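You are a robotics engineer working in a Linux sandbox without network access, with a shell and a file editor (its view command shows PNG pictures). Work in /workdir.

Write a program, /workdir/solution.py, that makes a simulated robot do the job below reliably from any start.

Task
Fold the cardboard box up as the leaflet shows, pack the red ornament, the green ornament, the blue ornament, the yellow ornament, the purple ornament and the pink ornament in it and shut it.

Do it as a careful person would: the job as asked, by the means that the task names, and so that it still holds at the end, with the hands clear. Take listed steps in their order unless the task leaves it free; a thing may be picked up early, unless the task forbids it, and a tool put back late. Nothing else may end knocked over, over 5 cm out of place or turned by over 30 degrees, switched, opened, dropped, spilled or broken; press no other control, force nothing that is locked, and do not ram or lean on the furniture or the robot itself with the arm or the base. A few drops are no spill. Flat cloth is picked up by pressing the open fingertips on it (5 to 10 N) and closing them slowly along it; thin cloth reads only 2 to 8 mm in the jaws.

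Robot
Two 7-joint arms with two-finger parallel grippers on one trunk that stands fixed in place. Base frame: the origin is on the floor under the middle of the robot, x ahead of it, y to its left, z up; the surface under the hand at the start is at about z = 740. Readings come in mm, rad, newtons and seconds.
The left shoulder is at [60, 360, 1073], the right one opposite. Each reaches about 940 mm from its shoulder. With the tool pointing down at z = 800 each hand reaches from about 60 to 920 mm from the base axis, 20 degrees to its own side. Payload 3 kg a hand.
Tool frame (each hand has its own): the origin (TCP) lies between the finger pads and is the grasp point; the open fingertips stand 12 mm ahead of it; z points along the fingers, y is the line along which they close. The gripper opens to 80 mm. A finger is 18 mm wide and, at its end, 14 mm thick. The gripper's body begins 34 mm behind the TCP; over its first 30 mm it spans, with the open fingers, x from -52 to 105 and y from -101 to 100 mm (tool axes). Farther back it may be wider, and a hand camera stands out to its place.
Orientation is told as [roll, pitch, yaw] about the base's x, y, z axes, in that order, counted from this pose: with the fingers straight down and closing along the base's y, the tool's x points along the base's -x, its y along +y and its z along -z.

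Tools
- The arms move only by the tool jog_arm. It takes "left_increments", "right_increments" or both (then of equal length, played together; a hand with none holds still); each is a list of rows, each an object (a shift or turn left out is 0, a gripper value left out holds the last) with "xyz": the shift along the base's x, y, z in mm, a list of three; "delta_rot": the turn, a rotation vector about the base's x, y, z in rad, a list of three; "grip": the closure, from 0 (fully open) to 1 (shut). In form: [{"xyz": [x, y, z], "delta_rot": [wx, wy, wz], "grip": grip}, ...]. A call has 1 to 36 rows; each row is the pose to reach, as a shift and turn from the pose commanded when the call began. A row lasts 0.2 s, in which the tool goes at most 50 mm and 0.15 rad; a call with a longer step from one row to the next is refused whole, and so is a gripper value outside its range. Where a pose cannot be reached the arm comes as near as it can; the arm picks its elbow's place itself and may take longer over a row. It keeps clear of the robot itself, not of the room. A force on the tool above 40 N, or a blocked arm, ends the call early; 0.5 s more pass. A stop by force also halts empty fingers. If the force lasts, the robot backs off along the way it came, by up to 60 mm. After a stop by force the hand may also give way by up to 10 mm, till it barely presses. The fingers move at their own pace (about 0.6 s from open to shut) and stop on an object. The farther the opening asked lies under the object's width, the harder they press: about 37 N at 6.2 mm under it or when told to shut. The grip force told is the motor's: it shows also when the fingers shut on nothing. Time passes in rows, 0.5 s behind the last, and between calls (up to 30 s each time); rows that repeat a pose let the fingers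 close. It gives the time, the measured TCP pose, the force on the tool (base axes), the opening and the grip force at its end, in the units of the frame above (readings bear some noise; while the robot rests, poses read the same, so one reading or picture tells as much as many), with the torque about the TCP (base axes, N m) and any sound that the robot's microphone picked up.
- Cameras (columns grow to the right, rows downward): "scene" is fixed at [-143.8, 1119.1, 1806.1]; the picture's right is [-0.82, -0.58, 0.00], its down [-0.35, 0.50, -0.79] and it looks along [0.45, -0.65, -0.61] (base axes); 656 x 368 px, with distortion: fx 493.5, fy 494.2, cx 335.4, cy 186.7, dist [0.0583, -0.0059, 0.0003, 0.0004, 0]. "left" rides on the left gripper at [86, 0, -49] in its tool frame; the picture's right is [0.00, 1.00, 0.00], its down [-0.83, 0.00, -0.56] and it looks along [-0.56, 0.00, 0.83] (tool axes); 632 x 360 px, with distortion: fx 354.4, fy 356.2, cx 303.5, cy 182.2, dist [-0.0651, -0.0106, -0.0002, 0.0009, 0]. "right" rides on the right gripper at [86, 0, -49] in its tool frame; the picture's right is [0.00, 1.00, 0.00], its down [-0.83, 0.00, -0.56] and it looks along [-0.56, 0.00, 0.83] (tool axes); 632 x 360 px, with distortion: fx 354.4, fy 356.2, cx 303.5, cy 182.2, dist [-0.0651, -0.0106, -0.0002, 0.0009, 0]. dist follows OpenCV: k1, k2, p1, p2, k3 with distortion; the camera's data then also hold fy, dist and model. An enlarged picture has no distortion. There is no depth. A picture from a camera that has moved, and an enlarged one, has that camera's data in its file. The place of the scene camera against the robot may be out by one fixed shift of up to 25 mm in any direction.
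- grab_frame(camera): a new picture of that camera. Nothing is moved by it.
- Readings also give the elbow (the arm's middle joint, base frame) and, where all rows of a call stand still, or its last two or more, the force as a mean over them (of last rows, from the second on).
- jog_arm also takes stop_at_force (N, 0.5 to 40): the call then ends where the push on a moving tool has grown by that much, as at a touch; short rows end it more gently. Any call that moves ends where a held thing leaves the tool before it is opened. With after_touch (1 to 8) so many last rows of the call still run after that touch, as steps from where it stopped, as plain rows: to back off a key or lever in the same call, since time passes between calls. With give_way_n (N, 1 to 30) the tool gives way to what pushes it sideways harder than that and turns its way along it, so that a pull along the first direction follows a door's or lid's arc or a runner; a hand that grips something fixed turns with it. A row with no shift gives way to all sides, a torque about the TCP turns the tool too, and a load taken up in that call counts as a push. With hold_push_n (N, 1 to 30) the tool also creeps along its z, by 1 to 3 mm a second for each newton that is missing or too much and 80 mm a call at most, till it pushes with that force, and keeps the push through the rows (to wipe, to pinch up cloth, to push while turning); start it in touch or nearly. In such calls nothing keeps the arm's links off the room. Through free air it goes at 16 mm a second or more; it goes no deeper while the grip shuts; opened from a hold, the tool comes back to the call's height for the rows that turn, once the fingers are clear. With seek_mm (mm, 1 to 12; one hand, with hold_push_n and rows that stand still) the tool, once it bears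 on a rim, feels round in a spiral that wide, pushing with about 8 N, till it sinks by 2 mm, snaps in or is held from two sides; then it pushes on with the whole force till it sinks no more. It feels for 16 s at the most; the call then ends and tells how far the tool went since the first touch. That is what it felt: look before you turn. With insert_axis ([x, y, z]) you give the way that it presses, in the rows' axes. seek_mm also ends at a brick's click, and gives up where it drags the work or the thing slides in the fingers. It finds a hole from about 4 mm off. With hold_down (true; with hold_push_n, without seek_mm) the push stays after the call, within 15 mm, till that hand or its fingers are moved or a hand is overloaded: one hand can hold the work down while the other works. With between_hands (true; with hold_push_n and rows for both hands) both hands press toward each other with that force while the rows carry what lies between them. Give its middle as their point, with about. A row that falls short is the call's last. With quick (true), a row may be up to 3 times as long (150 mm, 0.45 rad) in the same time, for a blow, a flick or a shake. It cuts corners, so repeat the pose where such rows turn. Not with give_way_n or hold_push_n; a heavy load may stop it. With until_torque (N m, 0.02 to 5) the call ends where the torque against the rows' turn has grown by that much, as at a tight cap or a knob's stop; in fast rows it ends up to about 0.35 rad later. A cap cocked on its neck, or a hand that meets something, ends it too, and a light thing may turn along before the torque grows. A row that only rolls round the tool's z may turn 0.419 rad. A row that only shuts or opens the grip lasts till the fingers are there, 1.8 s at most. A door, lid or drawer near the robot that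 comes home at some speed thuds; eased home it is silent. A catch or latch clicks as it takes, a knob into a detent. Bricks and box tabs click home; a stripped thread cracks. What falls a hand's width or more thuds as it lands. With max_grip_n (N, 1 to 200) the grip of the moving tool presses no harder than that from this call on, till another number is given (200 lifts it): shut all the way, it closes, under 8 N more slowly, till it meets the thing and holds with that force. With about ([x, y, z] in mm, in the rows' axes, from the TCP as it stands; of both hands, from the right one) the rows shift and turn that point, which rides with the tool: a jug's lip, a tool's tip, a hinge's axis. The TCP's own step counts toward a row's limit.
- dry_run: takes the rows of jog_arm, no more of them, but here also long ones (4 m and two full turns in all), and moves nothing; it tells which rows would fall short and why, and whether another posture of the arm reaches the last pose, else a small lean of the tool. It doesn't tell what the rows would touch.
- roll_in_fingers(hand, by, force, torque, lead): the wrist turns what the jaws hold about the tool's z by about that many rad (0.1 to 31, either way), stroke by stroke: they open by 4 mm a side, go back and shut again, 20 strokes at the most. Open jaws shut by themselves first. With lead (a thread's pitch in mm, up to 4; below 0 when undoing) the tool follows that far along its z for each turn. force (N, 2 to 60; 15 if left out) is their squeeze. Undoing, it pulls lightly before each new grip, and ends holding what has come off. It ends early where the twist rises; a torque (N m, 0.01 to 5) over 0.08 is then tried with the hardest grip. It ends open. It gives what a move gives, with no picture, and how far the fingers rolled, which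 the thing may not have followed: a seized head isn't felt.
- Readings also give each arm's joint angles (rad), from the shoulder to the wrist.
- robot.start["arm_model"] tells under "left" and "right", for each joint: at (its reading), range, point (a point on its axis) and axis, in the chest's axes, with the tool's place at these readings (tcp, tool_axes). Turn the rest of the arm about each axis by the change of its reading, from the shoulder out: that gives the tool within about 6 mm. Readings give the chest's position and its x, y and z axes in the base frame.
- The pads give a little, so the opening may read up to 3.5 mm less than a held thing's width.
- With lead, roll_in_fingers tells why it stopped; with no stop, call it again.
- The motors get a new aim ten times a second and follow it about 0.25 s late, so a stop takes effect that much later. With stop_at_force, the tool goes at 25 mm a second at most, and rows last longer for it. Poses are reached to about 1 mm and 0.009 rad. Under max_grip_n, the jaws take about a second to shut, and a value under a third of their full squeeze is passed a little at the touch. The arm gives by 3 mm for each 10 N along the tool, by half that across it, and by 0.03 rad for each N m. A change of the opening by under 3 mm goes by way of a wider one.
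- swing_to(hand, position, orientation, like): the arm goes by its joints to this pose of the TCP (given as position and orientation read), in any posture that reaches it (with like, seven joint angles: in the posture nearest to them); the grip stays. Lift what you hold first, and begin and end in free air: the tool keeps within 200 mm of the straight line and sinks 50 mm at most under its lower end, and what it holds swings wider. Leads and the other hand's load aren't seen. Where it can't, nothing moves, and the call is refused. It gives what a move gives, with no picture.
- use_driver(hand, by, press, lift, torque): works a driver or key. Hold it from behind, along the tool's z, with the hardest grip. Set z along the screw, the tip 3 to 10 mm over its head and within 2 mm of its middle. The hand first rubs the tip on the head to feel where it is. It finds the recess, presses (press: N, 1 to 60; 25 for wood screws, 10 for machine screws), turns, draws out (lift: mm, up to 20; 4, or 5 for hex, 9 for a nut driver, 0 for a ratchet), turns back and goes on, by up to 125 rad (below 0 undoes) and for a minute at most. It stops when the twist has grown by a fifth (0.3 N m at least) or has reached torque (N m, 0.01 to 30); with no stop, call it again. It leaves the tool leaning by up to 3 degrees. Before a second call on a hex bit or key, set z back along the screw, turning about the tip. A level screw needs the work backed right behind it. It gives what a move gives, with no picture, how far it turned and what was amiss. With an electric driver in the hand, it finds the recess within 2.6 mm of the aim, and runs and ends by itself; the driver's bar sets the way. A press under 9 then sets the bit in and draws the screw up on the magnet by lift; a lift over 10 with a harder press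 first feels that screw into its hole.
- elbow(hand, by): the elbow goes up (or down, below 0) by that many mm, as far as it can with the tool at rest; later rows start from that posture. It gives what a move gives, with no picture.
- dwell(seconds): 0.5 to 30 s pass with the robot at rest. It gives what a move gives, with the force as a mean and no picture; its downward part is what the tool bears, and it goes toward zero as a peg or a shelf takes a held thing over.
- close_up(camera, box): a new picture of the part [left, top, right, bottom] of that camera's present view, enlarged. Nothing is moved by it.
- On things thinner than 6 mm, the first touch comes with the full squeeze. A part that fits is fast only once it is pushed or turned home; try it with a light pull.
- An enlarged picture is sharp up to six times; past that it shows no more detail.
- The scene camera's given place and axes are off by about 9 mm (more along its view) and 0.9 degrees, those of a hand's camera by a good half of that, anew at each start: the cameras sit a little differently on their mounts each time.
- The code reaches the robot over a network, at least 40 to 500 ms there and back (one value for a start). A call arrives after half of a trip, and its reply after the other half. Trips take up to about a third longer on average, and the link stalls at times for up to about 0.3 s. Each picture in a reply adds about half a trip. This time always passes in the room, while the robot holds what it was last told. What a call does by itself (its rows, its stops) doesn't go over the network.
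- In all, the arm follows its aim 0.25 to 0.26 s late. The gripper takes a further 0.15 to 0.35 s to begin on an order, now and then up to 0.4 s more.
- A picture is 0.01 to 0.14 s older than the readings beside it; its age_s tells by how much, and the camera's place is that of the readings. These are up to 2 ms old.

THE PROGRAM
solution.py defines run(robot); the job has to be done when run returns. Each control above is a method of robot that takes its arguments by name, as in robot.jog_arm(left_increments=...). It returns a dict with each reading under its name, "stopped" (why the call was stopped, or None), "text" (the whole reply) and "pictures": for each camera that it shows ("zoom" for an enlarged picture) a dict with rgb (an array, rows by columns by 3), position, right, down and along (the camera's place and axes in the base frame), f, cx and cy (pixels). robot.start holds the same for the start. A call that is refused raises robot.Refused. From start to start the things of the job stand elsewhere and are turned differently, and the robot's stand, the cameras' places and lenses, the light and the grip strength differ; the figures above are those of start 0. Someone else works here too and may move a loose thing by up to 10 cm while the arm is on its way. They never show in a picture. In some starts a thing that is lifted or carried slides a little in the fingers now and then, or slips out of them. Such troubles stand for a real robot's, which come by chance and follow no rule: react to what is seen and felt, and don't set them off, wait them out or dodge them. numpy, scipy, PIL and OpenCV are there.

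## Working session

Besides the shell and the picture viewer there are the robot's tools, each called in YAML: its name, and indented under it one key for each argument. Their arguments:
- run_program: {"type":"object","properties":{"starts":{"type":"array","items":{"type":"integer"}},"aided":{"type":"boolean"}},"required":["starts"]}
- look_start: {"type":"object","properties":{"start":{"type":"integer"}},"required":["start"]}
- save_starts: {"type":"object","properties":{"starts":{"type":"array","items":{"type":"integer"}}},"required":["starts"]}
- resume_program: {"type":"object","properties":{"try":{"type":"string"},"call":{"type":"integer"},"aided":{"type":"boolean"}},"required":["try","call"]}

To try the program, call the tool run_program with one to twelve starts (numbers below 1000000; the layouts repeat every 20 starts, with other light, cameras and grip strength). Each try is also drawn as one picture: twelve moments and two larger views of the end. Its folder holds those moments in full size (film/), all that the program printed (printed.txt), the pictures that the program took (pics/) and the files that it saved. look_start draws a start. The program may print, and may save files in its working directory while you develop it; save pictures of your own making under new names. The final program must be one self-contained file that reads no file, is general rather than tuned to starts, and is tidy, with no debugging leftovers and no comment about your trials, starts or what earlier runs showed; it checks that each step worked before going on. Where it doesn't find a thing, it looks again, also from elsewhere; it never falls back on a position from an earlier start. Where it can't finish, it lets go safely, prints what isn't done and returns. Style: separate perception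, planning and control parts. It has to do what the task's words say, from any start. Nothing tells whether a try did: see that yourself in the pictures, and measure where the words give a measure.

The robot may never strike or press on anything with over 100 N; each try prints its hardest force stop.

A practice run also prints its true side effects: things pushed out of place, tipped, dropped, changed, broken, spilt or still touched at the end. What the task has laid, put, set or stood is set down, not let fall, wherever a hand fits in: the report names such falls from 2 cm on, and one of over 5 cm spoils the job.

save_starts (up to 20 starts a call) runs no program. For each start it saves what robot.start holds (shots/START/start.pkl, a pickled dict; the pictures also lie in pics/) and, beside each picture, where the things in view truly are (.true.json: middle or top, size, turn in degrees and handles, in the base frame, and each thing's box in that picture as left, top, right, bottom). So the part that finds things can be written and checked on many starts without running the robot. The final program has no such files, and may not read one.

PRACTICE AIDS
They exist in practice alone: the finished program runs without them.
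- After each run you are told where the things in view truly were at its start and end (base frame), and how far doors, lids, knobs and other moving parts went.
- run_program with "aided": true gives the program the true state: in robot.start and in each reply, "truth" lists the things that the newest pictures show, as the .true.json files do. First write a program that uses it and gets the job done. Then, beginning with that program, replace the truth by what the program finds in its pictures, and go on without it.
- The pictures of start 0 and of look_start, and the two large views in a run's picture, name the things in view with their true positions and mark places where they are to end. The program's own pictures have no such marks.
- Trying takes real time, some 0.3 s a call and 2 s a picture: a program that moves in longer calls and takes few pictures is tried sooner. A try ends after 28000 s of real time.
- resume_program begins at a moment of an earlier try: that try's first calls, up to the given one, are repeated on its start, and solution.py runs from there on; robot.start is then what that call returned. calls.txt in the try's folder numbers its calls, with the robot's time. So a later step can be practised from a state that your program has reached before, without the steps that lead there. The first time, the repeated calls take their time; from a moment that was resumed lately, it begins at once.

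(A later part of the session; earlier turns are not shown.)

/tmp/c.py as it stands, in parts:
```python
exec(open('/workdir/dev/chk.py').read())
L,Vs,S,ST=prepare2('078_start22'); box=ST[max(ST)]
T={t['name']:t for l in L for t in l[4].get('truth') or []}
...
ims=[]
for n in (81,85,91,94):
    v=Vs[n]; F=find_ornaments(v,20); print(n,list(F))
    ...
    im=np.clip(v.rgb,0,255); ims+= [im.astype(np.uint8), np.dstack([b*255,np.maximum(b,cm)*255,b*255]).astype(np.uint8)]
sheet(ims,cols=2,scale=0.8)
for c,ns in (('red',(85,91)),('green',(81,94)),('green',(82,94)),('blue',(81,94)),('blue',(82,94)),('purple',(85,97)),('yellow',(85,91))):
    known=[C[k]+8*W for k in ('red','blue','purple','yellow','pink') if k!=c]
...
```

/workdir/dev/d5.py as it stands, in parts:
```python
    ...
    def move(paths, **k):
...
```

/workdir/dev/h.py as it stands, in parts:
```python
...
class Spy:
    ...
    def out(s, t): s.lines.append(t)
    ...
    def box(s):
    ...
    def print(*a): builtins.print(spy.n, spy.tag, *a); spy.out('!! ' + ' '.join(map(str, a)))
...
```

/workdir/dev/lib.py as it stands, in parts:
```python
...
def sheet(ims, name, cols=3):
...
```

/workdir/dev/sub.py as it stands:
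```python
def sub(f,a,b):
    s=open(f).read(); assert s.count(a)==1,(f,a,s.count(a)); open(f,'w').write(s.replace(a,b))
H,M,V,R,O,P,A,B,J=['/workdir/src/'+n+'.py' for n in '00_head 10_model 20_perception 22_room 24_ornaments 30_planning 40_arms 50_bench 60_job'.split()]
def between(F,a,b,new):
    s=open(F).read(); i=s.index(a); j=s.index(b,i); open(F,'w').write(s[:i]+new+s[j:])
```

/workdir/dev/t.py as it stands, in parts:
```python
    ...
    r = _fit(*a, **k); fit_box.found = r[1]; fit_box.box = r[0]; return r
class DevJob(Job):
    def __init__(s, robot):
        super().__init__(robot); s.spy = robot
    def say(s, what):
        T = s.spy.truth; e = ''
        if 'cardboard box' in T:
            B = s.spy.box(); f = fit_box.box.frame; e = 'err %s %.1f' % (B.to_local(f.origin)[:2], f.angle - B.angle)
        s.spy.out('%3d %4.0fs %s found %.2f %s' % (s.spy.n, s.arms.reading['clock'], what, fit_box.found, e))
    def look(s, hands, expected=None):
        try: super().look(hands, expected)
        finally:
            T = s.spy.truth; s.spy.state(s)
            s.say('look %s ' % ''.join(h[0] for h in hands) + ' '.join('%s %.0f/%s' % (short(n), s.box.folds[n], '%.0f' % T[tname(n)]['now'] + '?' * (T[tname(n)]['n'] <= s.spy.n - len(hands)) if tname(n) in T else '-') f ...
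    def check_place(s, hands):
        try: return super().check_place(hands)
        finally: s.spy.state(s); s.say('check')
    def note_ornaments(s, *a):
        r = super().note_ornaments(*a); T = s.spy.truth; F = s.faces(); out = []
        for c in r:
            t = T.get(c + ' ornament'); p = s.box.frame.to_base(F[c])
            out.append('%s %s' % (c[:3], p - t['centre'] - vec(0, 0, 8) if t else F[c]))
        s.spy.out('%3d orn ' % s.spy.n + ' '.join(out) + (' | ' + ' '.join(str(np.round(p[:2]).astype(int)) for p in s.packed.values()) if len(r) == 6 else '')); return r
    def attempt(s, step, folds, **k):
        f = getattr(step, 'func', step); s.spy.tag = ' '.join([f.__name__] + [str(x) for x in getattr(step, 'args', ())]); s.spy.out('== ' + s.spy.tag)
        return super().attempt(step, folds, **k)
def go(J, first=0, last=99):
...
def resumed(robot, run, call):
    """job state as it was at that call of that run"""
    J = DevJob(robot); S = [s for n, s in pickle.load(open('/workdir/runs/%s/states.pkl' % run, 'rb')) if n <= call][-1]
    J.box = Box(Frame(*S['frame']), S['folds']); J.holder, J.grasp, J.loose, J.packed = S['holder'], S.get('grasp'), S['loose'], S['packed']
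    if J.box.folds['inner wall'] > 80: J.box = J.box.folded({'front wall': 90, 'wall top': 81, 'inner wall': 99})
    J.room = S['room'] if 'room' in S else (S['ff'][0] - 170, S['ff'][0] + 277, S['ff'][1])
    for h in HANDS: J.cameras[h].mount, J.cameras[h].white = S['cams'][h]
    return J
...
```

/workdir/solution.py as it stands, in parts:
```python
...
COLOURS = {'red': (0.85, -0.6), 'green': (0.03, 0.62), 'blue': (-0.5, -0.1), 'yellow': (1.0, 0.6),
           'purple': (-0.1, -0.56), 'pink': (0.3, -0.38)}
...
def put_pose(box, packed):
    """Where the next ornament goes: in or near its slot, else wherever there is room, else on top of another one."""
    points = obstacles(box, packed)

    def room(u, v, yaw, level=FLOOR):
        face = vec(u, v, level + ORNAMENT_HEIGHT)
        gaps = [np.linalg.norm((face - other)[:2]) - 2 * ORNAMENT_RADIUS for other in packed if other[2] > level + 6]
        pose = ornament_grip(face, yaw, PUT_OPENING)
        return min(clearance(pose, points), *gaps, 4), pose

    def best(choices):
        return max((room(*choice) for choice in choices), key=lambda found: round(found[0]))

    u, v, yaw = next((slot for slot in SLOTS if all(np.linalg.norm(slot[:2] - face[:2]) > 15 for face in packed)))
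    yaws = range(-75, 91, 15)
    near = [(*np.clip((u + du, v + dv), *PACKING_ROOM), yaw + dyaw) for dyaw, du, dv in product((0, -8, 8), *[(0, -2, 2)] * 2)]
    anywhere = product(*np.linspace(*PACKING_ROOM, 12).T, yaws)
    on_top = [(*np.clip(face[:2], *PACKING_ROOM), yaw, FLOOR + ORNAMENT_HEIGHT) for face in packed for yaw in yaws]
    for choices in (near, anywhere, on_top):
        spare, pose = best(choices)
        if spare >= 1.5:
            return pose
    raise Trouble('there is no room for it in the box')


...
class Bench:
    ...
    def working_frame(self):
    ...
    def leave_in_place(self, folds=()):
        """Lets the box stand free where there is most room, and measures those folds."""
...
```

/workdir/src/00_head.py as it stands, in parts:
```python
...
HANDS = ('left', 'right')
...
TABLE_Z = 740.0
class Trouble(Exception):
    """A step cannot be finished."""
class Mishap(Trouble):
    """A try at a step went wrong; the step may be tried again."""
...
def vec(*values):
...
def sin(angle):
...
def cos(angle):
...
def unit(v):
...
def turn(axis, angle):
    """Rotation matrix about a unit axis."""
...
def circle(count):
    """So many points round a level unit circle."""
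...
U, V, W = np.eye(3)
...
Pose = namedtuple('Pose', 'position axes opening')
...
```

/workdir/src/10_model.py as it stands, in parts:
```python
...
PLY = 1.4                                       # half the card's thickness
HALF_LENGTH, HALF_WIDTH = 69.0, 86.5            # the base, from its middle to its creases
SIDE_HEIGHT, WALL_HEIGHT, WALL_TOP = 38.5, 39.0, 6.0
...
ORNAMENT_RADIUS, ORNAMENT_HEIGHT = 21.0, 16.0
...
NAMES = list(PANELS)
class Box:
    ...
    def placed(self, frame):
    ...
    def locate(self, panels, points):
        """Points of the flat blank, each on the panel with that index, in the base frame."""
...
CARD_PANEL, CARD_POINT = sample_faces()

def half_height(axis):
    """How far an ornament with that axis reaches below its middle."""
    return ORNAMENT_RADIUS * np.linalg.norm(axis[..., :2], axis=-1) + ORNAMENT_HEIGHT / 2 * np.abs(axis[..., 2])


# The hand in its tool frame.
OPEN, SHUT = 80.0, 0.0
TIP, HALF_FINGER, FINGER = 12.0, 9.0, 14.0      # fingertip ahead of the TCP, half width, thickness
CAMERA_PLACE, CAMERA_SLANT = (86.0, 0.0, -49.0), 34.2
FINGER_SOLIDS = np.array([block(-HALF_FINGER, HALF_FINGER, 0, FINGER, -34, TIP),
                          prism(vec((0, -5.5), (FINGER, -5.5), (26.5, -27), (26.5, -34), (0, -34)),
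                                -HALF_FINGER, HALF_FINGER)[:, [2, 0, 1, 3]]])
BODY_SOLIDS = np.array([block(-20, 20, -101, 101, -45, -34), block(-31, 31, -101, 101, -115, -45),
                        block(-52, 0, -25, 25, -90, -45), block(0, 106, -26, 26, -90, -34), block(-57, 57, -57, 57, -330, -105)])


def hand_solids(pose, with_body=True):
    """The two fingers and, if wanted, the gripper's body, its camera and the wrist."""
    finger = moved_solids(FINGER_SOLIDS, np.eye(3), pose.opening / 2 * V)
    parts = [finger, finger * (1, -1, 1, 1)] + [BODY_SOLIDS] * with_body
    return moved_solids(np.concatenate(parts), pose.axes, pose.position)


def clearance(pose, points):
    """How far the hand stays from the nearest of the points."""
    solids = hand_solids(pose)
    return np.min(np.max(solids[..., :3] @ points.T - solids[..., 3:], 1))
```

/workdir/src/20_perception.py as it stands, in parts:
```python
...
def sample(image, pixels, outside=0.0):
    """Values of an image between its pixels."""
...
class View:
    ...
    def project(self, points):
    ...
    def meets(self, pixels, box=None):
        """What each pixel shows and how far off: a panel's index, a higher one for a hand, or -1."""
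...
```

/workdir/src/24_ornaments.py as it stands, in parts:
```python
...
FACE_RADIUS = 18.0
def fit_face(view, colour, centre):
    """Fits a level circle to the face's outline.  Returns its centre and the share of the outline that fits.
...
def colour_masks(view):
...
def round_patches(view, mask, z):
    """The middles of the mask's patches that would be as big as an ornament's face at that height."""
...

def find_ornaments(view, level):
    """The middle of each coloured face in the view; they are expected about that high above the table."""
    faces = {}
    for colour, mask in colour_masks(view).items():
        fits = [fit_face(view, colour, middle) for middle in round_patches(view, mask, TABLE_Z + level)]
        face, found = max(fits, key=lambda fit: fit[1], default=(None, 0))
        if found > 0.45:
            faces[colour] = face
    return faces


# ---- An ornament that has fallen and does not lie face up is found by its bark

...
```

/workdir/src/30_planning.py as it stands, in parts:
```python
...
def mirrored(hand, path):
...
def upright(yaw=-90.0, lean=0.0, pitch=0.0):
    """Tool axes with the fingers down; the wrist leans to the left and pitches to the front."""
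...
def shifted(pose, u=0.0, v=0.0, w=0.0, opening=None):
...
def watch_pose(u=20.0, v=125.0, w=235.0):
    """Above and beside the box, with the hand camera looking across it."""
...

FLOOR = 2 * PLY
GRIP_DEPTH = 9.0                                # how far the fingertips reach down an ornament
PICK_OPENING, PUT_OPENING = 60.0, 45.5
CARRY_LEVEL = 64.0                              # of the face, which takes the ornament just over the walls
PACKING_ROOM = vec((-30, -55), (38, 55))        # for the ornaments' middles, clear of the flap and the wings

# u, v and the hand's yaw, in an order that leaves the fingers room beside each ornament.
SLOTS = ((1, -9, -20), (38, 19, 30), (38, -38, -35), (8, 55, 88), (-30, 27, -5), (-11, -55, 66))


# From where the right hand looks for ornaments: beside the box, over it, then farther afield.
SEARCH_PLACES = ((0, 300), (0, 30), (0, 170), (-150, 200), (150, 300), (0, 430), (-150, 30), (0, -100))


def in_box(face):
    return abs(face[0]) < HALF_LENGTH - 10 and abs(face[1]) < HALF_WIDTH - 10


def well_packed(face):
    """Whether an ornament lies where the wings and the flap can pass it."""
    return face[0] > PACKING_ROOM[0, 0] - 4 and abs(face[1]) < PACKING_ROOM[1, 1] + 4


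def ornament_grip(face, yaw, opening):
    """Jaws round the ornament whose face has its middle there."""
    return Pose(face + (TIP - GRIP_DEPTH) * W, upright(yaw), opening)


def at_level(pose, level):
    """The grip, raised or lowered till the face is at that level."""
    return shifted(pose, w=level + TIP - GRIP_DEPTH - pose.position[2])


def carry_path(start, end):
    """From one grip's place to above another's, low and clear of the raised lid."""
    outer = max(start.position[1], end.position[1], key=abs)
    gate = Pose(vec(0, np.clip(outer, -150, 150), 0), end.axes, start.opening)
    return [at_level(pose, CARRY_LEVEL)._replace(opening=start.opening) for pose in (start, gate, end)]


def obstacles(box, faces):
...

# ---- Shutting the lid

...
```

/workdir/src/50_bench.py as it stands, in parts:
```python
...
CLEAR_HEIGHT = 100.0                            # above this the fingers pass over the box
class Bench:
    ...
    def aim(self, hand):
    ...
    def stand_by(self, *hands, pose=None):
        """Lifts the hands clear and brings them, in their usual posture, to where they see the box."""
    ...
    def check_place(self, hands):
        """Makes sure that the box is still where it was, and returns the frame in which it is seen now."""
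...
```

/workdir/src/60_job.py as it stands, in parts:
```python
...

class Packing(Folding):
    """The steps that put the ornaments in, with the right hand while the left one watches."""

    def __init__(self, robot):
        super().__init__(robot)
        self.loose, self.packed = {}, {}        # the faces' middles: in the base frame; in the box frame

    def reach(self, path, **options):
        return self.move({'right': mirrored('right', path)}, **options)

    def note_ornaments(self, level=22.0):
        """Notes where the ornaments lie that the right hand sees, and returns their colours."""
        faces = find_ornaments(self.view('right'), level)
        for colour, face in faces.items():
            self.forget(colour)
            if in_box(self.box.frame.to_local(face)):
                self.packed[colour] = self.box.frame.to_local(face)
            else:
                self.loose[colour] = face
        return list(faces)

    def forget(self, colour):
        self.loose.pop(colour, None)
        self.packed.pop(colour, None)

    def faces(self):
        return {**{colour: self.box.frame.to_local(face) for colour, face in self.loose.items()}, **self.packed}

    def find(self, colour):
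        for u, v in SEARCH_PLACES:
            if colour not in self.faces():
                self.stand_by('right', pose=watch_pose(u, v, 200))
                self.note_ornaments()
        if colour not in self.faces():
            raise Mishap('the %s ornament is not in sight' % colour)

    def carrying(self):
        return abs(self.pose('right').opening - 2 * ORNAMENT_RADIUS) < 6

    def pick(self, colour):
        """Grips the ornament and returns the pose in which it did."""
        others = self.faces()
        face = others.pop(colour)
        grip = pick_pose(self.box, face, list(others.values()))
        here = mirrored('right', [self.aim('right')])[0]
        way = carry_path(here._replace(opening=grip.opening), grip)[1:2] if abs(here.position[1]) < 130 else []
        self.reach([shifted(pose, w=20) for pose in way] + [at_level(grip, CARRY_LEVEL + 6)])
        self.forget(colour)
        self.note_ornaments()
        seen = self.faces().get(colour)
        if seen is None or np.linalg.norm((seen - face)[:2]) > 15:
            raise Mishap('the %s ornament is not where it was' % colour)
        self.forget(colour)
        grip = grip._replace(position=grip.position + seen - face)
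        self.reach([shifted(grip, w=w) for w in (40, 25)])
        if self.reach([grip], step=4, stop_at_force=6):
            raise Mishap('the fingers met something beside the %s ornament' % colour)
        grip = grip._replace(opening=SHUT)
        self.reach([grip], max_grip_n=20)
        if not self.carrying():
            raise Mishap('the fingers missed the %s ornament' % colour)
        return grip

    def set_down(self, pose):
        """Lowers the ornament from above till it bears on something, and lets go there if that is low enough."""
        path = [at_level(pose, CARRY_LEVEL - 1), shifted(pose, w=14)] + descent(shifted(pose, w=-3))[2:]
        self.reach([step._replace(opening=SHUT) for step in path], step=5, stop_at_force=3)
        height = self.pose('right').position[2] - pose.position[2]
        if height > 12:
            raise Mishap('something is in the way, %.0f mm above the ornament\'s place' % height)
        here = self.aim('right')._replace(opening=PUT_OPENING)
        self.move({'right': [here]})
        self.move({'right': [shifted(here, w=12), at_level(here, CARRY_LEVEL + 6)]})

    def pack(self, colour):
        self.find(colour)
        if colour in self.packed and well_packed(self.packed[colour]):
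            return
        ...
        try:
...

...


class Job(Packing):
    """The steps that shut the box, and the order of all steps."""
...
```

View /workdir/m.png

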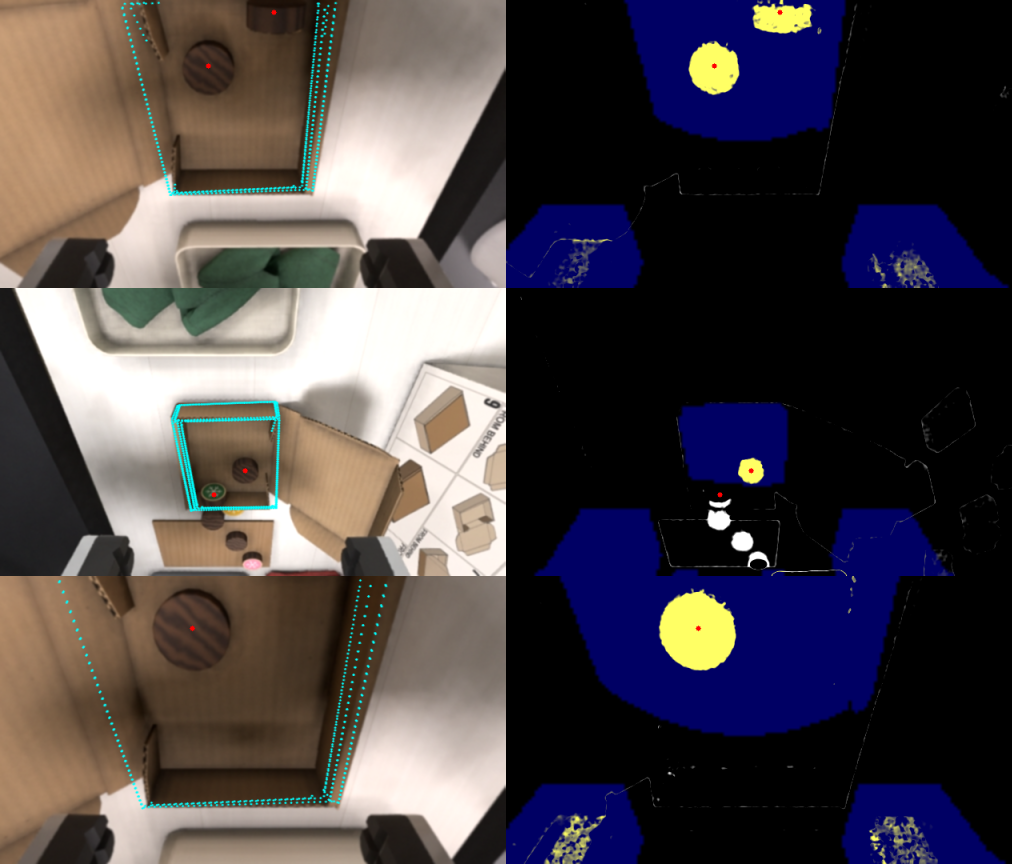

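```bash
cd /workdir && sed -i 's/box=ST\[max(ST)\]/box=S[max(S)]/' /tmp/c.py && python - <<'E'
s=open('/tmp/c.py').read()
s=s.replace("for n in (81,85,91,94):","print({k:round(a) for k,a in box.folds.items()})\nfor n in ():").replace("sheet(ims,cols=2,scale=0.8)\n","")
open('/tmp/c.py','w').write(s)
E
timeout 200 python /tmp/c.py
```

```text
{'base': 0, 'front wall': 89, 'wall top': 82, 'inner wall': 97, 'back wall': 44, 'lid': 0, 'flap': 55, 'left side': 91, 'left front ear': 90, 'left back ear': 95, 'left tab': 0, 'left wing': 51, 'right side': 92, 'right front ear': 90, 'right back ear': 96, 'right tab': 0, 'right wing': 52}
red (85, 91) [-1.82  2.22 -1.46] [-0.06 -0.04 -1.  ] tilt 176/170 0.73 0.4
green (81, 94) [-1.09 -6.91 -5.96] [ 0.32  0.25 -0.92] tilt 156/92 0.19 0.4
green (82, 94) [-0.21  0.8  -1.31] [0.05 1.   0.08] tilt 85/92 0.23 0.4
blue (81, 94) [ 1.76  5.06 -0.52] [-0.07 -0.02 -1.  ] tilt 176/180 0.77 0.4
blue (82, 94) [-0.84  2.26  2.21] [ 0.21  0.16 -0.97] tilt 165/180 0.73 0.4
purple (85, 97) [-0.2   1.49 -3.61] [-0.08 -0.02 -1.  ] tilt 176/180 0.73 0.5
yellow (85, 91) [-1.88  0.64  6.37] [-0.01 -0.32  0.95] tilt 19/0 0.3 0.4
```

```bash
cd /workdir && cp -r src src_bak_1610 && cat > /tmp/e.py <<'E'
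exec(open('/workdir/dev/sub.py').read())
between(M,'def half_height(axis):','# The hand in its tool frame.','''def half_height(axis):
    """How far an ornament with that axis reaches below its middle."""
    return ORNAMENT_RADIUS * np.linalg.norm(axis[..., :2], axis=-1) + ORNAMENT_HEIGHT / 2 * np.abs(axis[..., 2])


def frame_round(axis):
    """Three perpendicular unit vectors as rows, the last of them the axis."""
    first = unit(np.cross(axis, U + 0.37 * V))
    return np.stack([first, np.cross(axis, first), axis], -2)


class Ornament(namedtuple('Ornament', 'middle axis')):
    """A wooden disc.  Its axis points out of its coloured face."""

    def tilt(self):
        """How far it is from lying flat, on either face."""
        return math.degrees(math.acos(min(abs(self.axis[2]), 1)))

    def face_up(self):
        return self.axis[2] > cos(2)

    def rims(self):
        """Points round its face and round its back."""
        ring = self.middle + ORNAMENT_RADIUS * circle(36) @ frame_round(self.axis)
        return np.stack([ring + side * ORNAMENT_HEIGHT / 2 * self.axis for side in (1, -1)])

    def gap(self, other):
        """The room between the two, seen from above."""
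        return np.linalg.norm((self.middle - other.middle)[:2]) - 2 * ORNAMENT_RADIUS

    def to_local(self, frame):
        return Ornament(frame.to_local(self.middle), self.axis @ frame.axes)

    def to_base(self, frame):
        return Ornament(frame.to_base(self.middle), frame.axes @ self.axis)


''')
between(O,'def find_ornaments(view, level):','# ---- An ornament that has fallen','''def find_ornaments(view, level):
    """The ornaments that lie face up in the view; their faces are expected about that high above the table."""
    ornaments = {}
    for colour, mask in colour_masks(view).items():
        fits = [fit_face(view, colour, middle) for middle in round_patches(view, mask, TABLE_Z + level)]
        face, found = max(fits, key=lambda fit: fit[1], default=(None, 0))
        if found > 0.45:
            ornaments[colour] = Ornament(face - ORNAMENT_HEIGHT / 2 * W, W)
    return ornaments


''')
s=open(O).read()
s=s[:s.index('# ---- An ornament that has fallen')]+'''# ---- An ornament that has fallen may lie any way up; it is found by its colour and its bark

def sample_ornament(spacing=4.0):
    """Points spread evenly over an ornament's face, back and side, their normals, and which are coloured."""
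    grid = np.mgrid[-20:21:spacing, -20:21:spacing, 0:1].reshape(3, -1).T
    face, back = (grid[np.linalg.norm(grid, axis=1) < radius] for radius in (FACE_RADIUS, ORNAMENT_RADIUS))
    ring = circle(round(2 * math.pi * ORNAMENT_RADIUS / spacing))
    levels = np.arange((spacing - ORNAMENT_HEIGHT) / 2, ORNAMENT_HEIGHT / 2, spacing)
    points = [face + ORNAMENT_HEIGHT / 2 * W, back - ORNAMENT_HEIGHT / 2 * W] + [ORNAMENT_RADIUS * ring + w * W for w in levels]
    normals = np.concatenate([0 * face + W, 0 * back - W] + [ring] * len(levels))
    return np.concatenate(points), normals, np.arange(len(normals)) < len(face)


def stray_maps(view, colour, others):
    """How much each pixel looks like that colour, and like bark that belongs to none of the others."""
    tint, green = cv2.split(cv2.GaussianBlur(view.chroma, (0, 0), 1))
    bark = np.clip(np.min([(0.02 - green) / 0.05, (green + 0.3) / 0.08, (tint - 0.12) / 0.1, (view.light - 2.4) / 0.4], 0), 0, 1)
    for other in others:
        rims, own = np.clip(view.project(other.rims()), -2000, 2000).astype(np.int32), np.zeros_like(bark)
        cv2.fillConvexPoly(own, cv2.convexHull(rims.reshape(-1, 2)), 1)
        if other.axis[2] > 0:
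            cv2.fillConvexPoly(own, rims[0], 0)
        bark *= 1 - 0.6 * own
    return cv2.morphologyEx(colour_masks(view)[colour], cv2.MORPH_CLOSE, np.ones((9, 9))).astype(np.float32), bark


def spot_stray(view, colour, others, places):
    """That one of the places at which the view most likely shows the ornament, if any."""
    def share(image, radii):
        return sample(image, view.project(places[:, None] + np.concatenate([r * circle(12) for r in radii]))).mean(1)

    coloured, bark = stray_maps(view, colour, others)
    inside = np.maximum(coloured, bark)
    scores = (share(inside, (3, 6, 9)) - share(coloured, (34,))) * (view.meets(view.project(places))[0] < 0)
    return places[np.argmax(scores + share(inside, (14, 18)) / 2)] if scores.max() > 0.7 else None


def fit_stray(views, colour, others, box, spot):
    """The ornament near that spot that fits the views best, and how well it does, from -1 to 1."""
    points, normals, coloured = sample_ornament()
    maps = []
    for view in views:
        pixels = np.mgrid[:view.size[1]:4, :view.size[0]:4][::-1].transpose(1, 2, 0)
        shown, depth = view.meets(pixels.reshape(-1, 2), box)
        free = (depth > np.linalg.norm(spot - view.place) - 15) | (shown == NAMES.index('base'))
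        free = cv2.resize(free.reshape(pixels.shape[:2]).astype(np.float32), view.light.shape[::-1])
        maps.append(np.dstack([(2 * image - 1) * free for image in stray_maps(view, colour, others)]))

    def merits(middles, axes):
        frames, total = frame_round(axes), 0
        for view, image in zip(views, maps):
            sight = view.place - middles
            size = np.sum((view.place - spot) ** 2) / np.sum(sight ** 2, 1)
            facing = np.maximum(np.sum(normals @ frames * unit(sight)[:, None], 2), 0)
            values = sample(image, view.project(middles[:, None] + points @ frames))
            total += size * np.sum(facing * np.where(coloured, values[..., 0], values[..., 1]), 1)
        return total / len(views) / np.sum(normals[:, 2] < 0)

    random = np.random.default_rng(0)
    middles, axes = spot[None], W[None]
    for shift, swing, count in ((10, 9, 4000), (5, 0.4, 40), (3, 0.25, 30), (2, 0.15, 20), (1, 0.1, 20), (0.6, 0.05, 20)):
        middles, axes = (np.repeat(x, count, 0) for x in (middles, axes))
        middles, axes = middles + random.normal(0, shift, middles.shape), unit(axes + random.normal(0, swing, axes.shape))
        middles[:, 2] = np.maximum(middles[:, 2], TABLE_Z + half_height(axes))
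        found = merits(middles, axes)
        best = np.argsort(-found)[:30]
        middles, axes = middles[best], axes[best]
    return Ornament(middles[0], axes[0]), found[best[0]]
'''
open(O,'w').write(s)

between(P,'FLOOR = 2 * PLY','# ---- Shutting the lid','''FLOOR = 2 * PLY
PICK_OPENING, PUT_OPENING = 60.0, 45.5
CARRY_HEIGHT, LOW_HEIGHT = 67.0, 49.0           # of the TCP, to take an ornament just over the walls; over the others
GATE = 150.0                                    # this far to the side the hand is clear of the box
FLAT = 25.0                                     # an ornament that is tilted more is laid down anew before it is packed
PACKING_ROOM = vec((-30, -55), (38, 55))        # for the ornaments' middles, clear of the flap and the wings

# u, v and the hand's yaw, in an order that leaves the fingers room beside each ornament.
SLOTS = ((1, -9, -20), (38, 19, 30), (38, -38, -35), (8, 55, 88), (-30, 27, -5), (-11, -55, 66))

# From where the right hand looks for ornaments: beside the box, over it, then farther afield.
SEARCH_PLACES = ((0, 300), (0, 40), (0, 170), (0, 100), (-150, 200), (150, 300), (0, 430), (-150, 30), (0, -100))
FALL_PLACES = np.mgrid[-200:200:6.0, -420:90:6.0, 18:19].reshape(3, -1).T


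def in_box(ornament):
    return abs(ornament.middle[0]) < HALF_LENGTH and abs(ornament.middle[1]) < HALF_WIDTH


def well_packed(ornament):
    """Whether it lies in the box where the wings, the flap and the lid can pass it."""
    u, v, w = ornament.middle
    return (in_box(ornament) and u > PACKING_ROOM[0, 0] - 4 and abs(v) < PACKING_ROOM[1, 1] + 4
            and ornament.tilt() < FLAT and w + half_height(ornament.axis) < WALL_HEIGHT)


def ornament_grip(ornament, yaw, opening):
    """Jaws round the ornament, with their tips a little below its middle."""
    return Pose(ornament.middle + (TIP - 1 - 7 * sin(ornament.tilt())) * W, upright(yaw), opening)


def at_height(pose, w):
    return shifted(pose, w=w - pose.position[2])


def inspection_poses(spot):
    """Over the spot, with the camera on three sides of it."""
    return [Pose(vec(*spot[:2], 170), upright(yaw), OPEN) for yaw in (100, 20, -60)]


def carry_path(start, end, height=CARRY_HEIGHT):
    """From one grip's place to above another's: no higher than need be, and clear of the raised lid."""
    outer = max(start.position[1], end.position[1], key=abs)
    gate = Pose(vec(0, np.clip(outer, -GATE, GATE), height), end.axes, start.opening)
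    low = height - CARRY_HEIGHT + LOW_HEIGHT
    if abs(start.position[1]) > GATE + 20 and start.position[2] < low - 15:
        way = [at_height(start, low), at_height(gate, low)._replace(axes=start.axes)]
    else:
        way = [at_height(start, height)]
    return way + [gate, at_height(end, height)._replace(opening=start.opening)]


def obstacles(box, ornaments):
    """Points on the card and on the rims of those ornaments, in the box frame."""
    card = box.frame.to_local(box.locate(CARD_PANEL, CARD_POINT))
    return np.concatenate([card] + [rim for ornament in ornaments for rim in ornament.rims()])


def pick_pose(box, ornament, others):
    """A grip across a level diameter of the ornament that keeps the hand clear of the box and of the others."""
    points = obstacles(box, others)

    def choice(yaw, opening, aside):
        pose = ornament_grip(ornament, yaw, opening)
        pose = shifted(pose, *aside * sin(ornament.tilt()) * pose.axes[:, 0])
        askew = 40 * (pose.axes[:, 1] @ ornament.axis) ** 2
        return min(clearance(pose, points), 8) + opening / 5 - abs(yaw - 45) / 90 - abs(aside) / 4 - askew, pose

    choices = product(range(-75, 106, 15), (PICK_OPENING, 50), (0, -4, 4))
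    return max((choice(*values) for values in choices), key=lambda found: found[0])[1]


def lay_down_pose(box, grip, ornament, others):
    """Where the tilted ornament in that grip, let go beside the box, tips over onto a face."""
    points = obstacles(box, others)
    choices = [upright(-75) @ turn(V, lean) for lean in (0, 35)]
    axes, axis = max(((axes, axes @ grip.axes.T @ ornament.axis) for axes in choices), key=lambda pair: abs(pair[1][2]))

    def choice(u, v):
        laid = Ornament(vec(u, v, half_height(axis)), axis)
        pose = Pose(laid.middle + axes @ grip.axes.T @ (grip.position - ornament.middle), axes, PICK_OPENING)
        return min(clearance(pose, points), *[laid.gap(other) - 10 for other in others], 10) - math.hypot(u, v) / 100, pose

    return max((choice(u, v) for u, v in product(range(-80, 41, 10), range(-300, -139, 10))), key=lambda found: found[0])[1]


def put_pose(box, packed):
    """Where the next ornament goes: in or near its slot, else wherever there is room, else on top of another one."""
    points = obstacles(box, packed)

    def room(u, v, yaw, level=FLOOR):
        ornament = Ornament(vec(u, v, level + ORNAMENT_HEIGHT / 2), W)
        gaps = [ornament.gap(other) for other in packed if other.middle[2] + half_height(other.axis) > level + 6]
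        pose = ornament_grip(ornament, yaw, PUT_OPENING)
        return min(clearance(pose, points), *gaps, 4), pose, ornament

    u, v, yaw = next((slot for slot in SLOTS if all(np.linalg.norm(slot[:2] - other.middle[:2]) > 15 for other in packed)))
    yaws = range(-75, 91, 15)
    near = [(*np.clip((u + du, v + dv), *PACKING_ROOM), yaw + dyaw) for dyaw, du, dv in product((0, -8, 8), *[(0, -2, 2)] * 2)]
    anywhere = product(*np.linspace(*PACKING_ROOM, 12).T, yaws)
    on_top = [(*np.clip(other.middle[:2], *PACKING_ROOM), yaw, FLOOR + ORNAMENT_HEIGHT) for other in packed for yaw in yaws]
    for choices in (near, anywhere, on_top):
        spare, *place = max((room(*choice) for choice in choices), key=lambda found: round(found[0]))
        if spare >= 1.5:
            return place
    raise Trouble('there is no room for it in the box')


''')

between(J,'class Packing(Folding):','class Job(Packing):','''class Packing(Folding):
    """The steps that put the ornaments in, with the right hand while the left one watches."""

    def __init__(self, robot):
        super().__init__(robot)
        self.loose, self.packed = {}, {}        # the ornaments by colour: in the base frame; in the box frame
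        self.handled = set()                    # the colours of those that may no longer lie face up

    def reach(self, path, **options):
        return self.move({'right': mirrored('right', path)}, **options)

    def here(self):
        return mirrored('right', [self.aim('right')])[0]

    # ---- Keeping track of the ornaments

    def ornaments(self):
        """All whose places are known, in the box frame."""
        return {**{colour: ornament.to_local(self.box.frame) for colour, ornament in self.loose.items()}, **self.packed}

    def others(self, colour):
        return [ornament for other, ornament in self.ornaments().items() if other != colour]

    def forget(self, colour):
        self.loose.pop(colour, None)
        self.packed.pop(colour, None)

    def note(self, colour, ornament):
        self.forget(colour)
        if in_box(ornament.to_local(self.box.frame)):
            self.packed[colour] = ornament.to_local(self.box.frame)
        else:
            self.loose[colour] = ornament

    def note_faces(self, view, level=22.0):
        """Notes the ornaments that lie face up in the view, and returns their colours."""
        seen = find_ornaments(view, level)
        for colour, ornament in seen.items():
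            self.note(colour, ornament)
        return list(seen)

    def inspect(self, colour, view):
        """If the view hints at the ornament, looks at it from three sides and notes how it lies."""
        def others():
            return [other.to_base(frame) for other in self.others(colour)]

        frame, (near, far, _) = self.box.frame, self.room
        places = frame.to_base(FALL_PLACES)
        spot = spot_stray(view, colour, others(), places[(near < places[:, 0]) & (places[:, 0] < far)])
        if spot is None:
            return
        views = []
        for pose in inspection_poses(frame.to_local(spot)):
            self.reach([pose])
            views.append(self.view('right'))
            self.note_faces(views[-1])
        ornament, found = fit_stray(views, colour, others(), self.box, spot)
        if found > 0.35 and not (colour in self.ornaments() and ornament.axis[2] > cos(12)):
            self.note(colour, ornament)

    def find(self, colour):
        for u, v in SEARCH_PLACES:
            if colour not in self.ornaments():
                self.stand_by('right', pose=watch_pose(u, v, 200))
                view = self.view('right')
                self.note_faces(view)
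                if colour in self.handled:
                    self.inspect(colour, view)
        if colour not in self.ornaments():
            self.handled.add(colour)
            raise Mishap('the %s ornament is not in sight' % colour)
        return self.ornaments()[colour]

    # ---- Handling them

    def carrying(self):
        return abs(self.pose('right').opening - 2 * ORNAMENT_RADIUS) < 6

    def pick(self, colour):
        """Grips the ornament and returns the pose in which it did."""
        ornament = self.ornaments()[colour]
        grip = pick_pose(self.box, ornament, self.others(colour))
        if abs(self.here().position[1]) < 130 and self.here().position[2] < CLEAR_HEIGHT:
            gate = carry_path(self.here()._replace(opening=grip.opening), grip)[-2]
            self.reach([shifted(gate, w=20)], rest=0)
        self.reach([at_height(grip, max(CARRY_HEIGHT + 6, grip.position[2] + 45))])
        self.forget(colour)
        if ornament.face_up():
            self.note_faces(self.view('right'))
            seen = self.ornaments().get(colour)
            if seen is None or np.linalg.norm((seen.middle - ornament.middle)[:2]) > 15:
                raise Mishap('the %s ornament is not where it was' % colour)
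            self.forget(colour)
            grip = shifted(grip, *(seen.middle - ornament.middle))
        self.handled.add(colour)
        self.reach([shifted(grip, w=w) for w in (40, 25 + 15 * sin(ornament.tilt()))])
        if self.reach([grip], step=4, stop_at_force=6):
            raise Mishap('the fingers met something beside the %s ornament' % colour)
        grip = grip._replace(opening=SHUT)
        self.reach([grip], max_grip_n=20)
        if not self.carrying():
            raise Mishap('the fingers missed the %s ornament' % colour)
        return grip

    def set_down(self, pose):
        """Lowers the ornament till it bears on something, and lets go there if that is low enough."""
        def height():
            return self.pose('right').position[2] - pose.position[2]

        for _ in range(2):
            if height() > 3:
                path = [shifted(pose, w=w, opening=SHUT) for w in (14, 6, 3, 1.8, 0.6, -0.6, -1.8, -3) if w < height()]
                self.reach(path, step=5, stop_at_force=4)
        if height() > 12:
            raise Mishap('something is in the way, %.0f mm above the ornament\\'s place' % height())
        free = self.here()._replace(opening=max(pose.opening, PUT_OPENING))
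        self.reach([free])
        self.reach([shifted(free, w=12), at_height(free, CARRY_HEIGHT + 6)])

    def lay_flat(self, colour):
        """Lays a tilted ornament down beside the box."""
        ornament, grip = self.ornaments()[colour], self.pick(colour)
        pose = lay_down_pose(self.box, grip, ornament, self.others(colour))
        *way, above = carry_path(grip, pose._replace(axes=upright(-75)), CARRY_HEIGHT + 7)
        self.reach([*way, above, above._replace(axes=pose.axes)])
        self.set_down(pose)

    def pack(self, colour):
        self.stand_by('left', pose=watch_pose(20, 180, 300))
        if self.find(colour).tilt() > FLAT:
            self.lay_flat(colour)
        if self.find(colour).tilt() > FLAT:
            raise Mishap('the %s ornament does not lie flat' % colour)
        if well_packed(self.find(colour)):
            return
        grip = self.pick(colour)
        try:
            slot, ornament = put_pose(self.box, list(self.packed.values()))
            self.reach(carry_path(grip, slot))
            self.box = self.box.placed(self.check_place(HANDS))
            if self.carrying():
                self.set_down(slot)
            else:
                raise Mishap('the %s ornament slipped out of the fingers' % colour)
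        except Trouble:
            if self.carrying() and self.here().opening == SHUT:
                self.reach(carry_path(self.here(), grip))
                self.set_down(grip)
            raise
        self.note_faces(self.view('right'), FLOOR + ORNAMENT_HEIGHT)
        self.find(colour) if False else None
        self.packed.setdefault(colour, ornament)

    def check_packing(self):
        pass


''')
E
echo
```

```text
(no output)
```

```bash
cd /workdir && python - <<'E'
s=open('/tmp/e.py').read()
a=s.index("    def pack(self, colour):"); b=s.rindex("''')")
s=s[:a]+'''    def put_in(self, colour):
        """Carries the ornament to a free place in the box.  If it cannot be set down there, it is put back."""
        grip = self.pick(colour)
        try:
            slot = put_pose(self.box, list(self.packed.values()))
            self.reach(carry_path(grip, slot))
            self.box = self.box.placed(self.check_place(HANDS))
            if not self.carrying():
                raise Mishap('the %s ornament slipped out of the fingers' % colour)
            self.set_down(slot)
        except Trouble:
            if self.carrying() and self.here().opening == SHUT:
                self.reach(carry_path(self.here(), grip))
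                self.set_down(grip)
            raise
        self.note_faces(self.view('right'), FLOOR + ORNAMENT_HEIGHT)

    def pack(self, colour):
        if self.holder or not self.box.frame.near(self.working_frame(), 25, 8):
            self.leave_in_place()
        self.stand_by('left', pose=watch_pose(20, 180, 300))
        for _ in range(4):
            ornament = self.find(colour)
            if well_packed(ornament):
                return
            if ornament.tilt() > FLAT:
                self.lay_flat(colour)
            else:
                self.put_in(colour)
        raise Mishap('the %s ornament does not come to lie well in the box' % colour)

    def check_packing(self):
        """Looks into the box, and packs again what is no longer in its place."""
        self.stand_by('right', pose=watch_pose(0, 30, 200))
        self.look(HANDS)
        seen = self.note_faces(self.view('right'), FLOOR + ORNAMENT_HEIGHT)
        for colour, ornament in self.ornaments().items():
            covered = any(other.middle[2] > ornament.middle[2] + 5 and other.gap(ornament) < -5 for other in self.others(colour))
            if ornament.face_up() and colour not in seen and not covered:
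                self.forget(colour)
        for colour in COLOURS:
            if colour not in self.packed or not well_packed(self.packed[colour]):
                self.pack(colour)


'''+s[b:]
s=s.replace("""        return min(clearance(pose, points), *gaps, 4), pose, ornament
""","""        return min(clearance(pose, points), *gaps, 4), pose
""").replace("spare, *place = max","spare, pose = max").replace("            return place\n","            return pose\n")
s=s.replace("""        if abs(self.here().position[1]) < 130 and self.here().position[2] < CLEAR_HEIGHT:
            gate = carry_path(self.here()._replace(opening=grip.opening), grip)[-2]
            self.reach([shifted(gate, w=20)], rest=0)
        self.reach([at_height(grip, max(CARRY_HEIGHT + 6, grip.position[2] + 45))])
""","""        self.reach(approach_path(self.here(), grip))
""")
s=s.replace('''def obstacles(box, ornaments):''','''def approach_path(start, grip):
    """To above the grip's place, clear of the raised lid."""
    gate = carry_path(start._replace(opening=grip.opening), grip, max(start.position[2], CARRY_HEIGHT + 20))[-2]
    return [gate] * (abs(start.position[1]) < GATE - 20) + [at_height(grip, max(CARRY_HEIGHT + 6, grip.position[2] + 45))]


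def obstacles(box, ornaments):''').replace("[gate] * (abs(start.position[1]) < GATE - 20) + [at_height(grip, max(CARRY_HEIGHT + 6, grip.position[2] + 45))]","[gate, above] if abs(start.position[1]) < GATE - 20 else [above]").replace("    return [gate, above] if","    above = at_height(grip, max(CARRY_HEIGHT + 6, grip.position[2] + 45))\n    return [gate, above] if")
s=s.replace("for w in (14, 6, 3, 1.8, 0.6, -0.6, -1.8, -3) if w < height()]","for w in (height() - 1, 14, 6, 3, 1.8, 0.6, -0.6, -1.8, -3)\n                        if w < height()]")
s=s.replace("laid = Ornament(vec(u, v, half_height(axis)), axis)","laid = Ornament(vec(u, v, half_height(axis) + 3), axis)")
s+='''
sub(J,"""                ('pack the ornaments', self.pack_all, ()),
""","""                *[('pack the %s ornament' % colour, partial(self.pack, colour), ()) for colour in COLOURS],
                ('check the packing', self.check_packing, ()),
""")
'''
open('/tmp/e.py','w').write(s)
E
python /tmp/e.py && python - <<'E'
s=open('/workdir/dev/t.py').read()
a=s.index("    def note_ornaments"); b=s.index("    def attempt")
s=s[:a]+'''    def oerr(s, c):
        t = s.spy.truth.get(c + ' ornament'); o = s.ornaments()[c]
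        return '%s %s' % (c[:3], np.round(s.box.frame.to_base(o.middle) - t['centre'], 1) if t else o.middle)
    def note_faces(s, *a):
        r = super().note_faces(*a)
        s.spy.out('%3d orn ' % s.spy.n + ' '.join(s.oerr(c) for c in r) + (' | ' + ' '.join(str(np.round(p.middle[:2]).astype(int)) for p in s.packed.values()) if len(r) == 6 else '')); return r
    def inspect(s, c, view):
        fit_stray.last = None; super().inspect(c, view); t = s.spy.truth.get(c + ' ornament')
        if fit_stray.last:
            o, f = fit_stray.last; s.spy.out('%3d STRAY %s at %s err %s tilt %.0f/%s fit %.2f' % (s.spy.n, c, np.round(s.box.frame.to_local(o.middle)), np.round(o.middle - t['centre'], 1), math.degrees(math.acos(o.axis[2])), t.get('tilt'), f))
'''+s[b:]
s=s.replace("class DevJob(Job):","_stray = fit_stray\ndef fit_stray(*a):\n    fit_stray.last = _stray(*a); return fit_stray.last\nclass DevJob(Job):")
s=s.replace("S.get('grasp'), S['loose'], S['packed']","S.get('grasp'), *[{c: Ornament(*o) if isinstance(o, tuple) else Ornament(o - 8 * W, W) for c, o in S[k].items()} for k in ('loose', 'packed')]")
open('/workdir/dev/t.py','w').write(s)
E
cat mk2; grep -n "def state" -A8 dev/*.py | head -30; ./mk2; python -m pyflakes solution.py 2>&1 | head; grep -n "at_level\|CARRY_LEVEL\|GRIP_DEPTH" solution.py
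```

```text
#!/bin/bash
# ./mk2            -> final solution.py ; ./mk2 dev/x.py -> dev build
cd /workdir
if [ $# = 0 ]; then cat src/[0-9]*.py > solution.py; else cat src/[0-9]*.py dev/h.py "$@" > solution.py; fi
python3 -m py_compile solution.py
dev/chk.py:4:def states(L):
dev/chk.py-5-    S={}; T={}
dev/chk.py-6-    for n,tag,name,kw,d in L:
dev/chk.py-7-        for t in d.get('truth') or []: T[t['name']]=t
dev/chk.py-8-        if 'cardboard box' in T:
dev/chk.py-9-            t=T['cardboard box']; S[n]=Box(Frame(*t['centre'][:2],t['yaw']+90),{k:T[tname(k)]['now'] for k in NAMES if tname(k) in T})
dev/chk.py-10-    return S
dev/chk.py-11-def prepare(run):
dev/chk.py-12-    L=load(run); cams={h:Camera() for h in HANDS}; Vs=views_of(L,cams); S=states(L)
--
dev/h.py:29:    def state(s, J):
dev/h.py-30-        fr = lambda f: (*f.origin[:2], f.angle)
dev/h.py-31-        s.states.append((s.n, dict(frame=fr(J.box.frame), folds=dict(J.box.folds), holder=J.holder, grasp=J.grasp, loose=dict(J.loose), packed=dict(J.packed),
dev/h.py-32-             room=J.room, cams={h: (c.mount.copy(), c.white) for h, c in J.cameras.items()})))
dev/h.py-33-    def save(s):
dev/h.py-34-        pickle.dump(s.log, open('log.pkl', 'wb')); pickle.dump(s.states, open('states.pkl', 'wb')); open('dev.txt', 'w').write('\n'.join(s.lines) + '\n')
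dev/h.py-35-    def box(s):
dev/h.py-36-        t = s.truth['cardboard box']; return Frame(t['centre'][0], t['centre'][1], t['yaw'] + 90)
dev/h.py-37-    def angles(s):
python3.13: No module named pyflakes
```

```bash
cd /workdir && sed -i 's/loose=dict(J.loose), packed=dict(J.packed)/loose={c: tuple(o) for c, o in J.loose.items()}, packed={c: tuple(o) for c, o in J.packed.items()}/' dev/h.py && cat > dev/drop.py <<'E'


class DropJob(DevJob):
    """lets each ornament go once at a given place, to practise the recovery"""
    drops = {}
    def pick(s, colour):
        grip = super().pick(colour)
        if s.drops.get(colour) and not s.laying:
            u, v, w, moving = s.drops[colour].pop(0)
            end = Pose(vec(u, v, w), upright(0), SHUT); path = carry_path(grip, end)
            if moving: s.reach(path[:-1]); s.reach([end._replace(opening=60)], step=40)
            else: s.reach(path + [end]); s.reach([end._replace(opening=60)])
            s.reach([at_height(end, 67)]); s.spy.out('dropped ' + colour)
        return grip
    laying = False
    def lay_flat(s, colour):
        s.laying = True; s.spy.out('lay flat ' + colour)
        try: super().lay_flat(colour)
        finally: s.laying = False
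def report(J):
    T = J.spy.truth
    J.spy.out('%d ' % J.spy.n + ' '.join('%s %s t%s' % (c[:3], np.round(J.box.frame.to_local(vec(*T[c + ' ornament']['centre']))).astype(int), T[c + ' ornament'].get('tilt')) for c in COLOURS if c + ' ornament' in T))
E
cat > dev/d4.py <<'E'
def main(robot):
    J = resumed(robot, '077_start22', 263); J.__class__ = DropJob
    J.drops = {'red': [(-30, -96, 67, 0)], 'green': [(-25, -80, 67, 0)], 'blue': [(25, -72, 67, 0)], 'yellow': [(10, -10, 67, 1)], 'purple': [(31, -250, 49, 0)], 'pink': [(5, -5, 67, 0)]}
    go(J, 15, 22); report(J)
E
./mk2 dev/t.py dev/drop.py dev/d4.py; cat dev/h.py | tail -30
```

```text
        if name != 'start':
            txt = [l for l in r['text'].split('\n') if l and not l.startswith(('left_', 'right_', 'chest', 'clock', 'left joints', 'right joints', 'stops so far'))]
            txt = ' | '.join(txt)
            if txt and name not in ('grab_frame', 'close_up') and 'as much as was asked' not in txt: s.out('  # %d %s' % (s.n, txt[:260]))
    def __getattr__(s, name):
        def call(**kw):
            s.n += 1
            try: r = getattr(s.r, name)(**kw)
            except s.Refused as e:
                print('  # REFUSED', s.n, name, e); s.n -= 1; raise
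            s.keep(name, kw, r); return r
        return call
    def out(s, t): s.lines.append(t)
    def state(s, J):
        fr = lambda f: (*f.origin[:2], f.angle)
        s.states.append((s.n, dict(frame=fr(J.box.frame), folds=dict(J.box.folds), holder=J.holder, grasp=J.grasp, loose={c: tuple(o) for c, o in J.loose.items()}, packed={c: tuple(o) for c, o in J.packed.items()},
             room=J.room, cams={h: (c.mount.copy(), c.white) for h, c in J.cameras.items()})))
    def save(s):
        pickle.dump(s.log, open('log.pkl', 'wb')); pickle.dump(s.states, open('states.pkl', 'wb')); open('dev.txt', 'w').write('\n'.join(s.lines) + '\n')
    def box(s):
        t = s.truth['cardboard box']; return Frame(t['centre'][0], t['centre'][1], t['yaw'] + 90)
    def angles(s):
        return ' '.join(''.join(w[0] for w in k.split()[2:]) + (':' if t['n'] >= s.n - 1 else '?') + '%.0f' % t['now'] for k, t in sorted(s.truth.items()) if 'now' in t and abs(t['now']) > 0.6)
def run(robot):
    global print
    spy = Spy(robot); import builtins
    def print(*a): builtins.print(spy.n, spy.tag, *a); spy.out('!! ' + ' '.join(map(str, a)))
    try: main(spy)
    except Trouble as e: print('TROUBLE', e)
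    finally: spy.save()
```

resume_program:
  try: "077_start22"
  call: 263
  aided: true

```text
start 22: the program ran to its end; ended at 1308 s after 409 calls; force stops 0; side effects: none; picture: runs/086_start22/film.png
truly, at the start (base frame, mm): cardboard box middle [386.0, 134.0, 741.0], turned -72.0 degrees; red ornament middle [334.0, -52.0, 754.0], turned -90.0 degrees; cardboard box inside top [388.0, 135.0, 743.0], turned -72.0 degrees; green ornament middle [334.0, -128.0, 754.0], turned -73.0 degrees; blue ornament middle [410.0, -52.0, 754.0], turned -56.0 degrees; yellow ornament middle [410.0, -128.0, 754.0], turned -39.0 degrees; purple ornament middle [486.0, -52.0, 754.0], turned -22.0 degrees; pink ornament middle [486.0, -128.0, 754.0], turned -5.0 degrees; folded red t-shirt middle [613.0, -272.0, 770.0], turned -89.0 degrees; cardboard box lid flap middle [625.0, 211.0, 741.0], turned to 0.0 degrees (shut 90.0, open 0.0); box leaflet middle [776.0, 75.0, 873.0], turned -94.0 degrees; blue t-shirt middle [377.0, -310.0, 766.0]; folded red t-shirt middle [607.0, -268.0, 750.0], turned -91.0 degrees; cardboard box lid middle [550.0, 187.0, 741.0], turned to 0.0 degrees (shut 90.0, open 0.0); grey tray middle [368.0, -310.0, 760.0], turned 90.0 degrees; drying board middle [410.0, -90.0, 743.0], turned -90.0 degrees
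truly, at the end (base frame, mm): cardboard box middle [435.0, 144.0, 741.0], turned -93.0 degrees; red ornament middle [436.0, 135.0, 751.0], turned 68.0 degrees; cardboard box inside top [437.0, 144.0, 743.0], turned -93.0 degrees; green ornament middle [476.0, 164.0, 751.0], turned 112.0 degrees; blue ornament middle [471.0, 104.0, 751.0], turned 106.0 degrees; yellow ornament middle [446.0, 197.0, 751.0], turned -62.0 degrees; purple ornament middle [407.0, 173.0, 751.0], turned -57.0 degrees; pink ornament middle [445.0, 138.0, 767.0], turned -49.0 degrees; cardboard box wall top middle [369.0, 148.0, 781.0], turned to 82.4 degrees (shut 90.0, open 0.0); cardboard box right side middle [431.0, 59.0, 761.0], turned to 92.0 degrees (shut 90.0, open 0.0); cardboard box inner wall middle [373.0, 148.0, 762.0], turned to 96.4 degrees (shut 90.0, open 0.0); cardboard box right lid wing middle [571.0, 46.0, 820.0], turned to 51.6 degrees (shut 90.0, open 0.0); cardboard box front wall middle [366.0, 148.0, 761.0], turned to 89.3 degrees (shut 90.0, open 0.0); cardboard box right back ear middle [498.0, 77.0, 760.0], turned to 89.0 degrees (shut 90.0, open 0.0); cardboard box lid middle [581.0, 137.0, 810.0], turned to -0.2 degrees (shut 90.0, open 0.0); cardboard box back wall middle [519.0, 140.0, 755.0], turned to 41.8 degrees (shut 90.0, open 0.0)
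truly, parts that move: cardboard box lid flap turns from 90 (shut) to 0 (open) degrees: 0 at the start, 0 to 54.6 on the way, 54.5 at the end; cardboard box lid turns from 90 (shut) to 0 (open) degrees: 0 at the start, -0.2 to 0.5 on the way, -0.2 at the end; cardboard box left lid wing turns from 90 (shut) to 0 (open) degrees: 51.2 at the start, 51.2 to 51.2 on the way, 51.2 at the end; cardboard box right lid wing turns from 90 (shut) to 0 (open) degrees: 51.6 at the start, 51.6 to 51.6 on the way, 51.6 at the end; cardboard box left back ear turns from 90 (shut) to 0 (open) degrees: 95.1 at the start, 95 to 95.1 on the way, 95 at the end; cardboard box right back ear turns from 90 (shut) to 0 (open) degrees: 96.3 at the start, 89 to 96.3 on the way, 89 at the end; cardboard box left side turns from 90 (shut) to 0 (open) degrees: 90.8 at the start, 90.8 to 90.8 on the way, 90.8 at the end; cardboard box right side turns from 90 (shut) to 0 (open) degrees: 91.5 at the start, 91.5 to 92 on the way, 92 at the end
16 pack red Try 1: the red ornament slipped out of the fingers.
67 pack green Try 1: the green ornament slipped out of the fingers.
88 pack green Try 2: the fingers met something beside the green ornament.
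109 pack green Try 3: the fingers met something beside the green ornament.
130 pack green Try 4: the fingers met something beside the green ornament.
215 pack blue Try 1: the blue ornament slipped out of the fingers.
300 pack yellow Try 1: the yellow ornament slipped out of the fingers.
343 pack purple Try 1: the purple ornament slipped out of the fingers.
386 pack pink Try 1: the pink ornament slipped out of the fingers.
409 check_packing ALL DONE 1306 s
```

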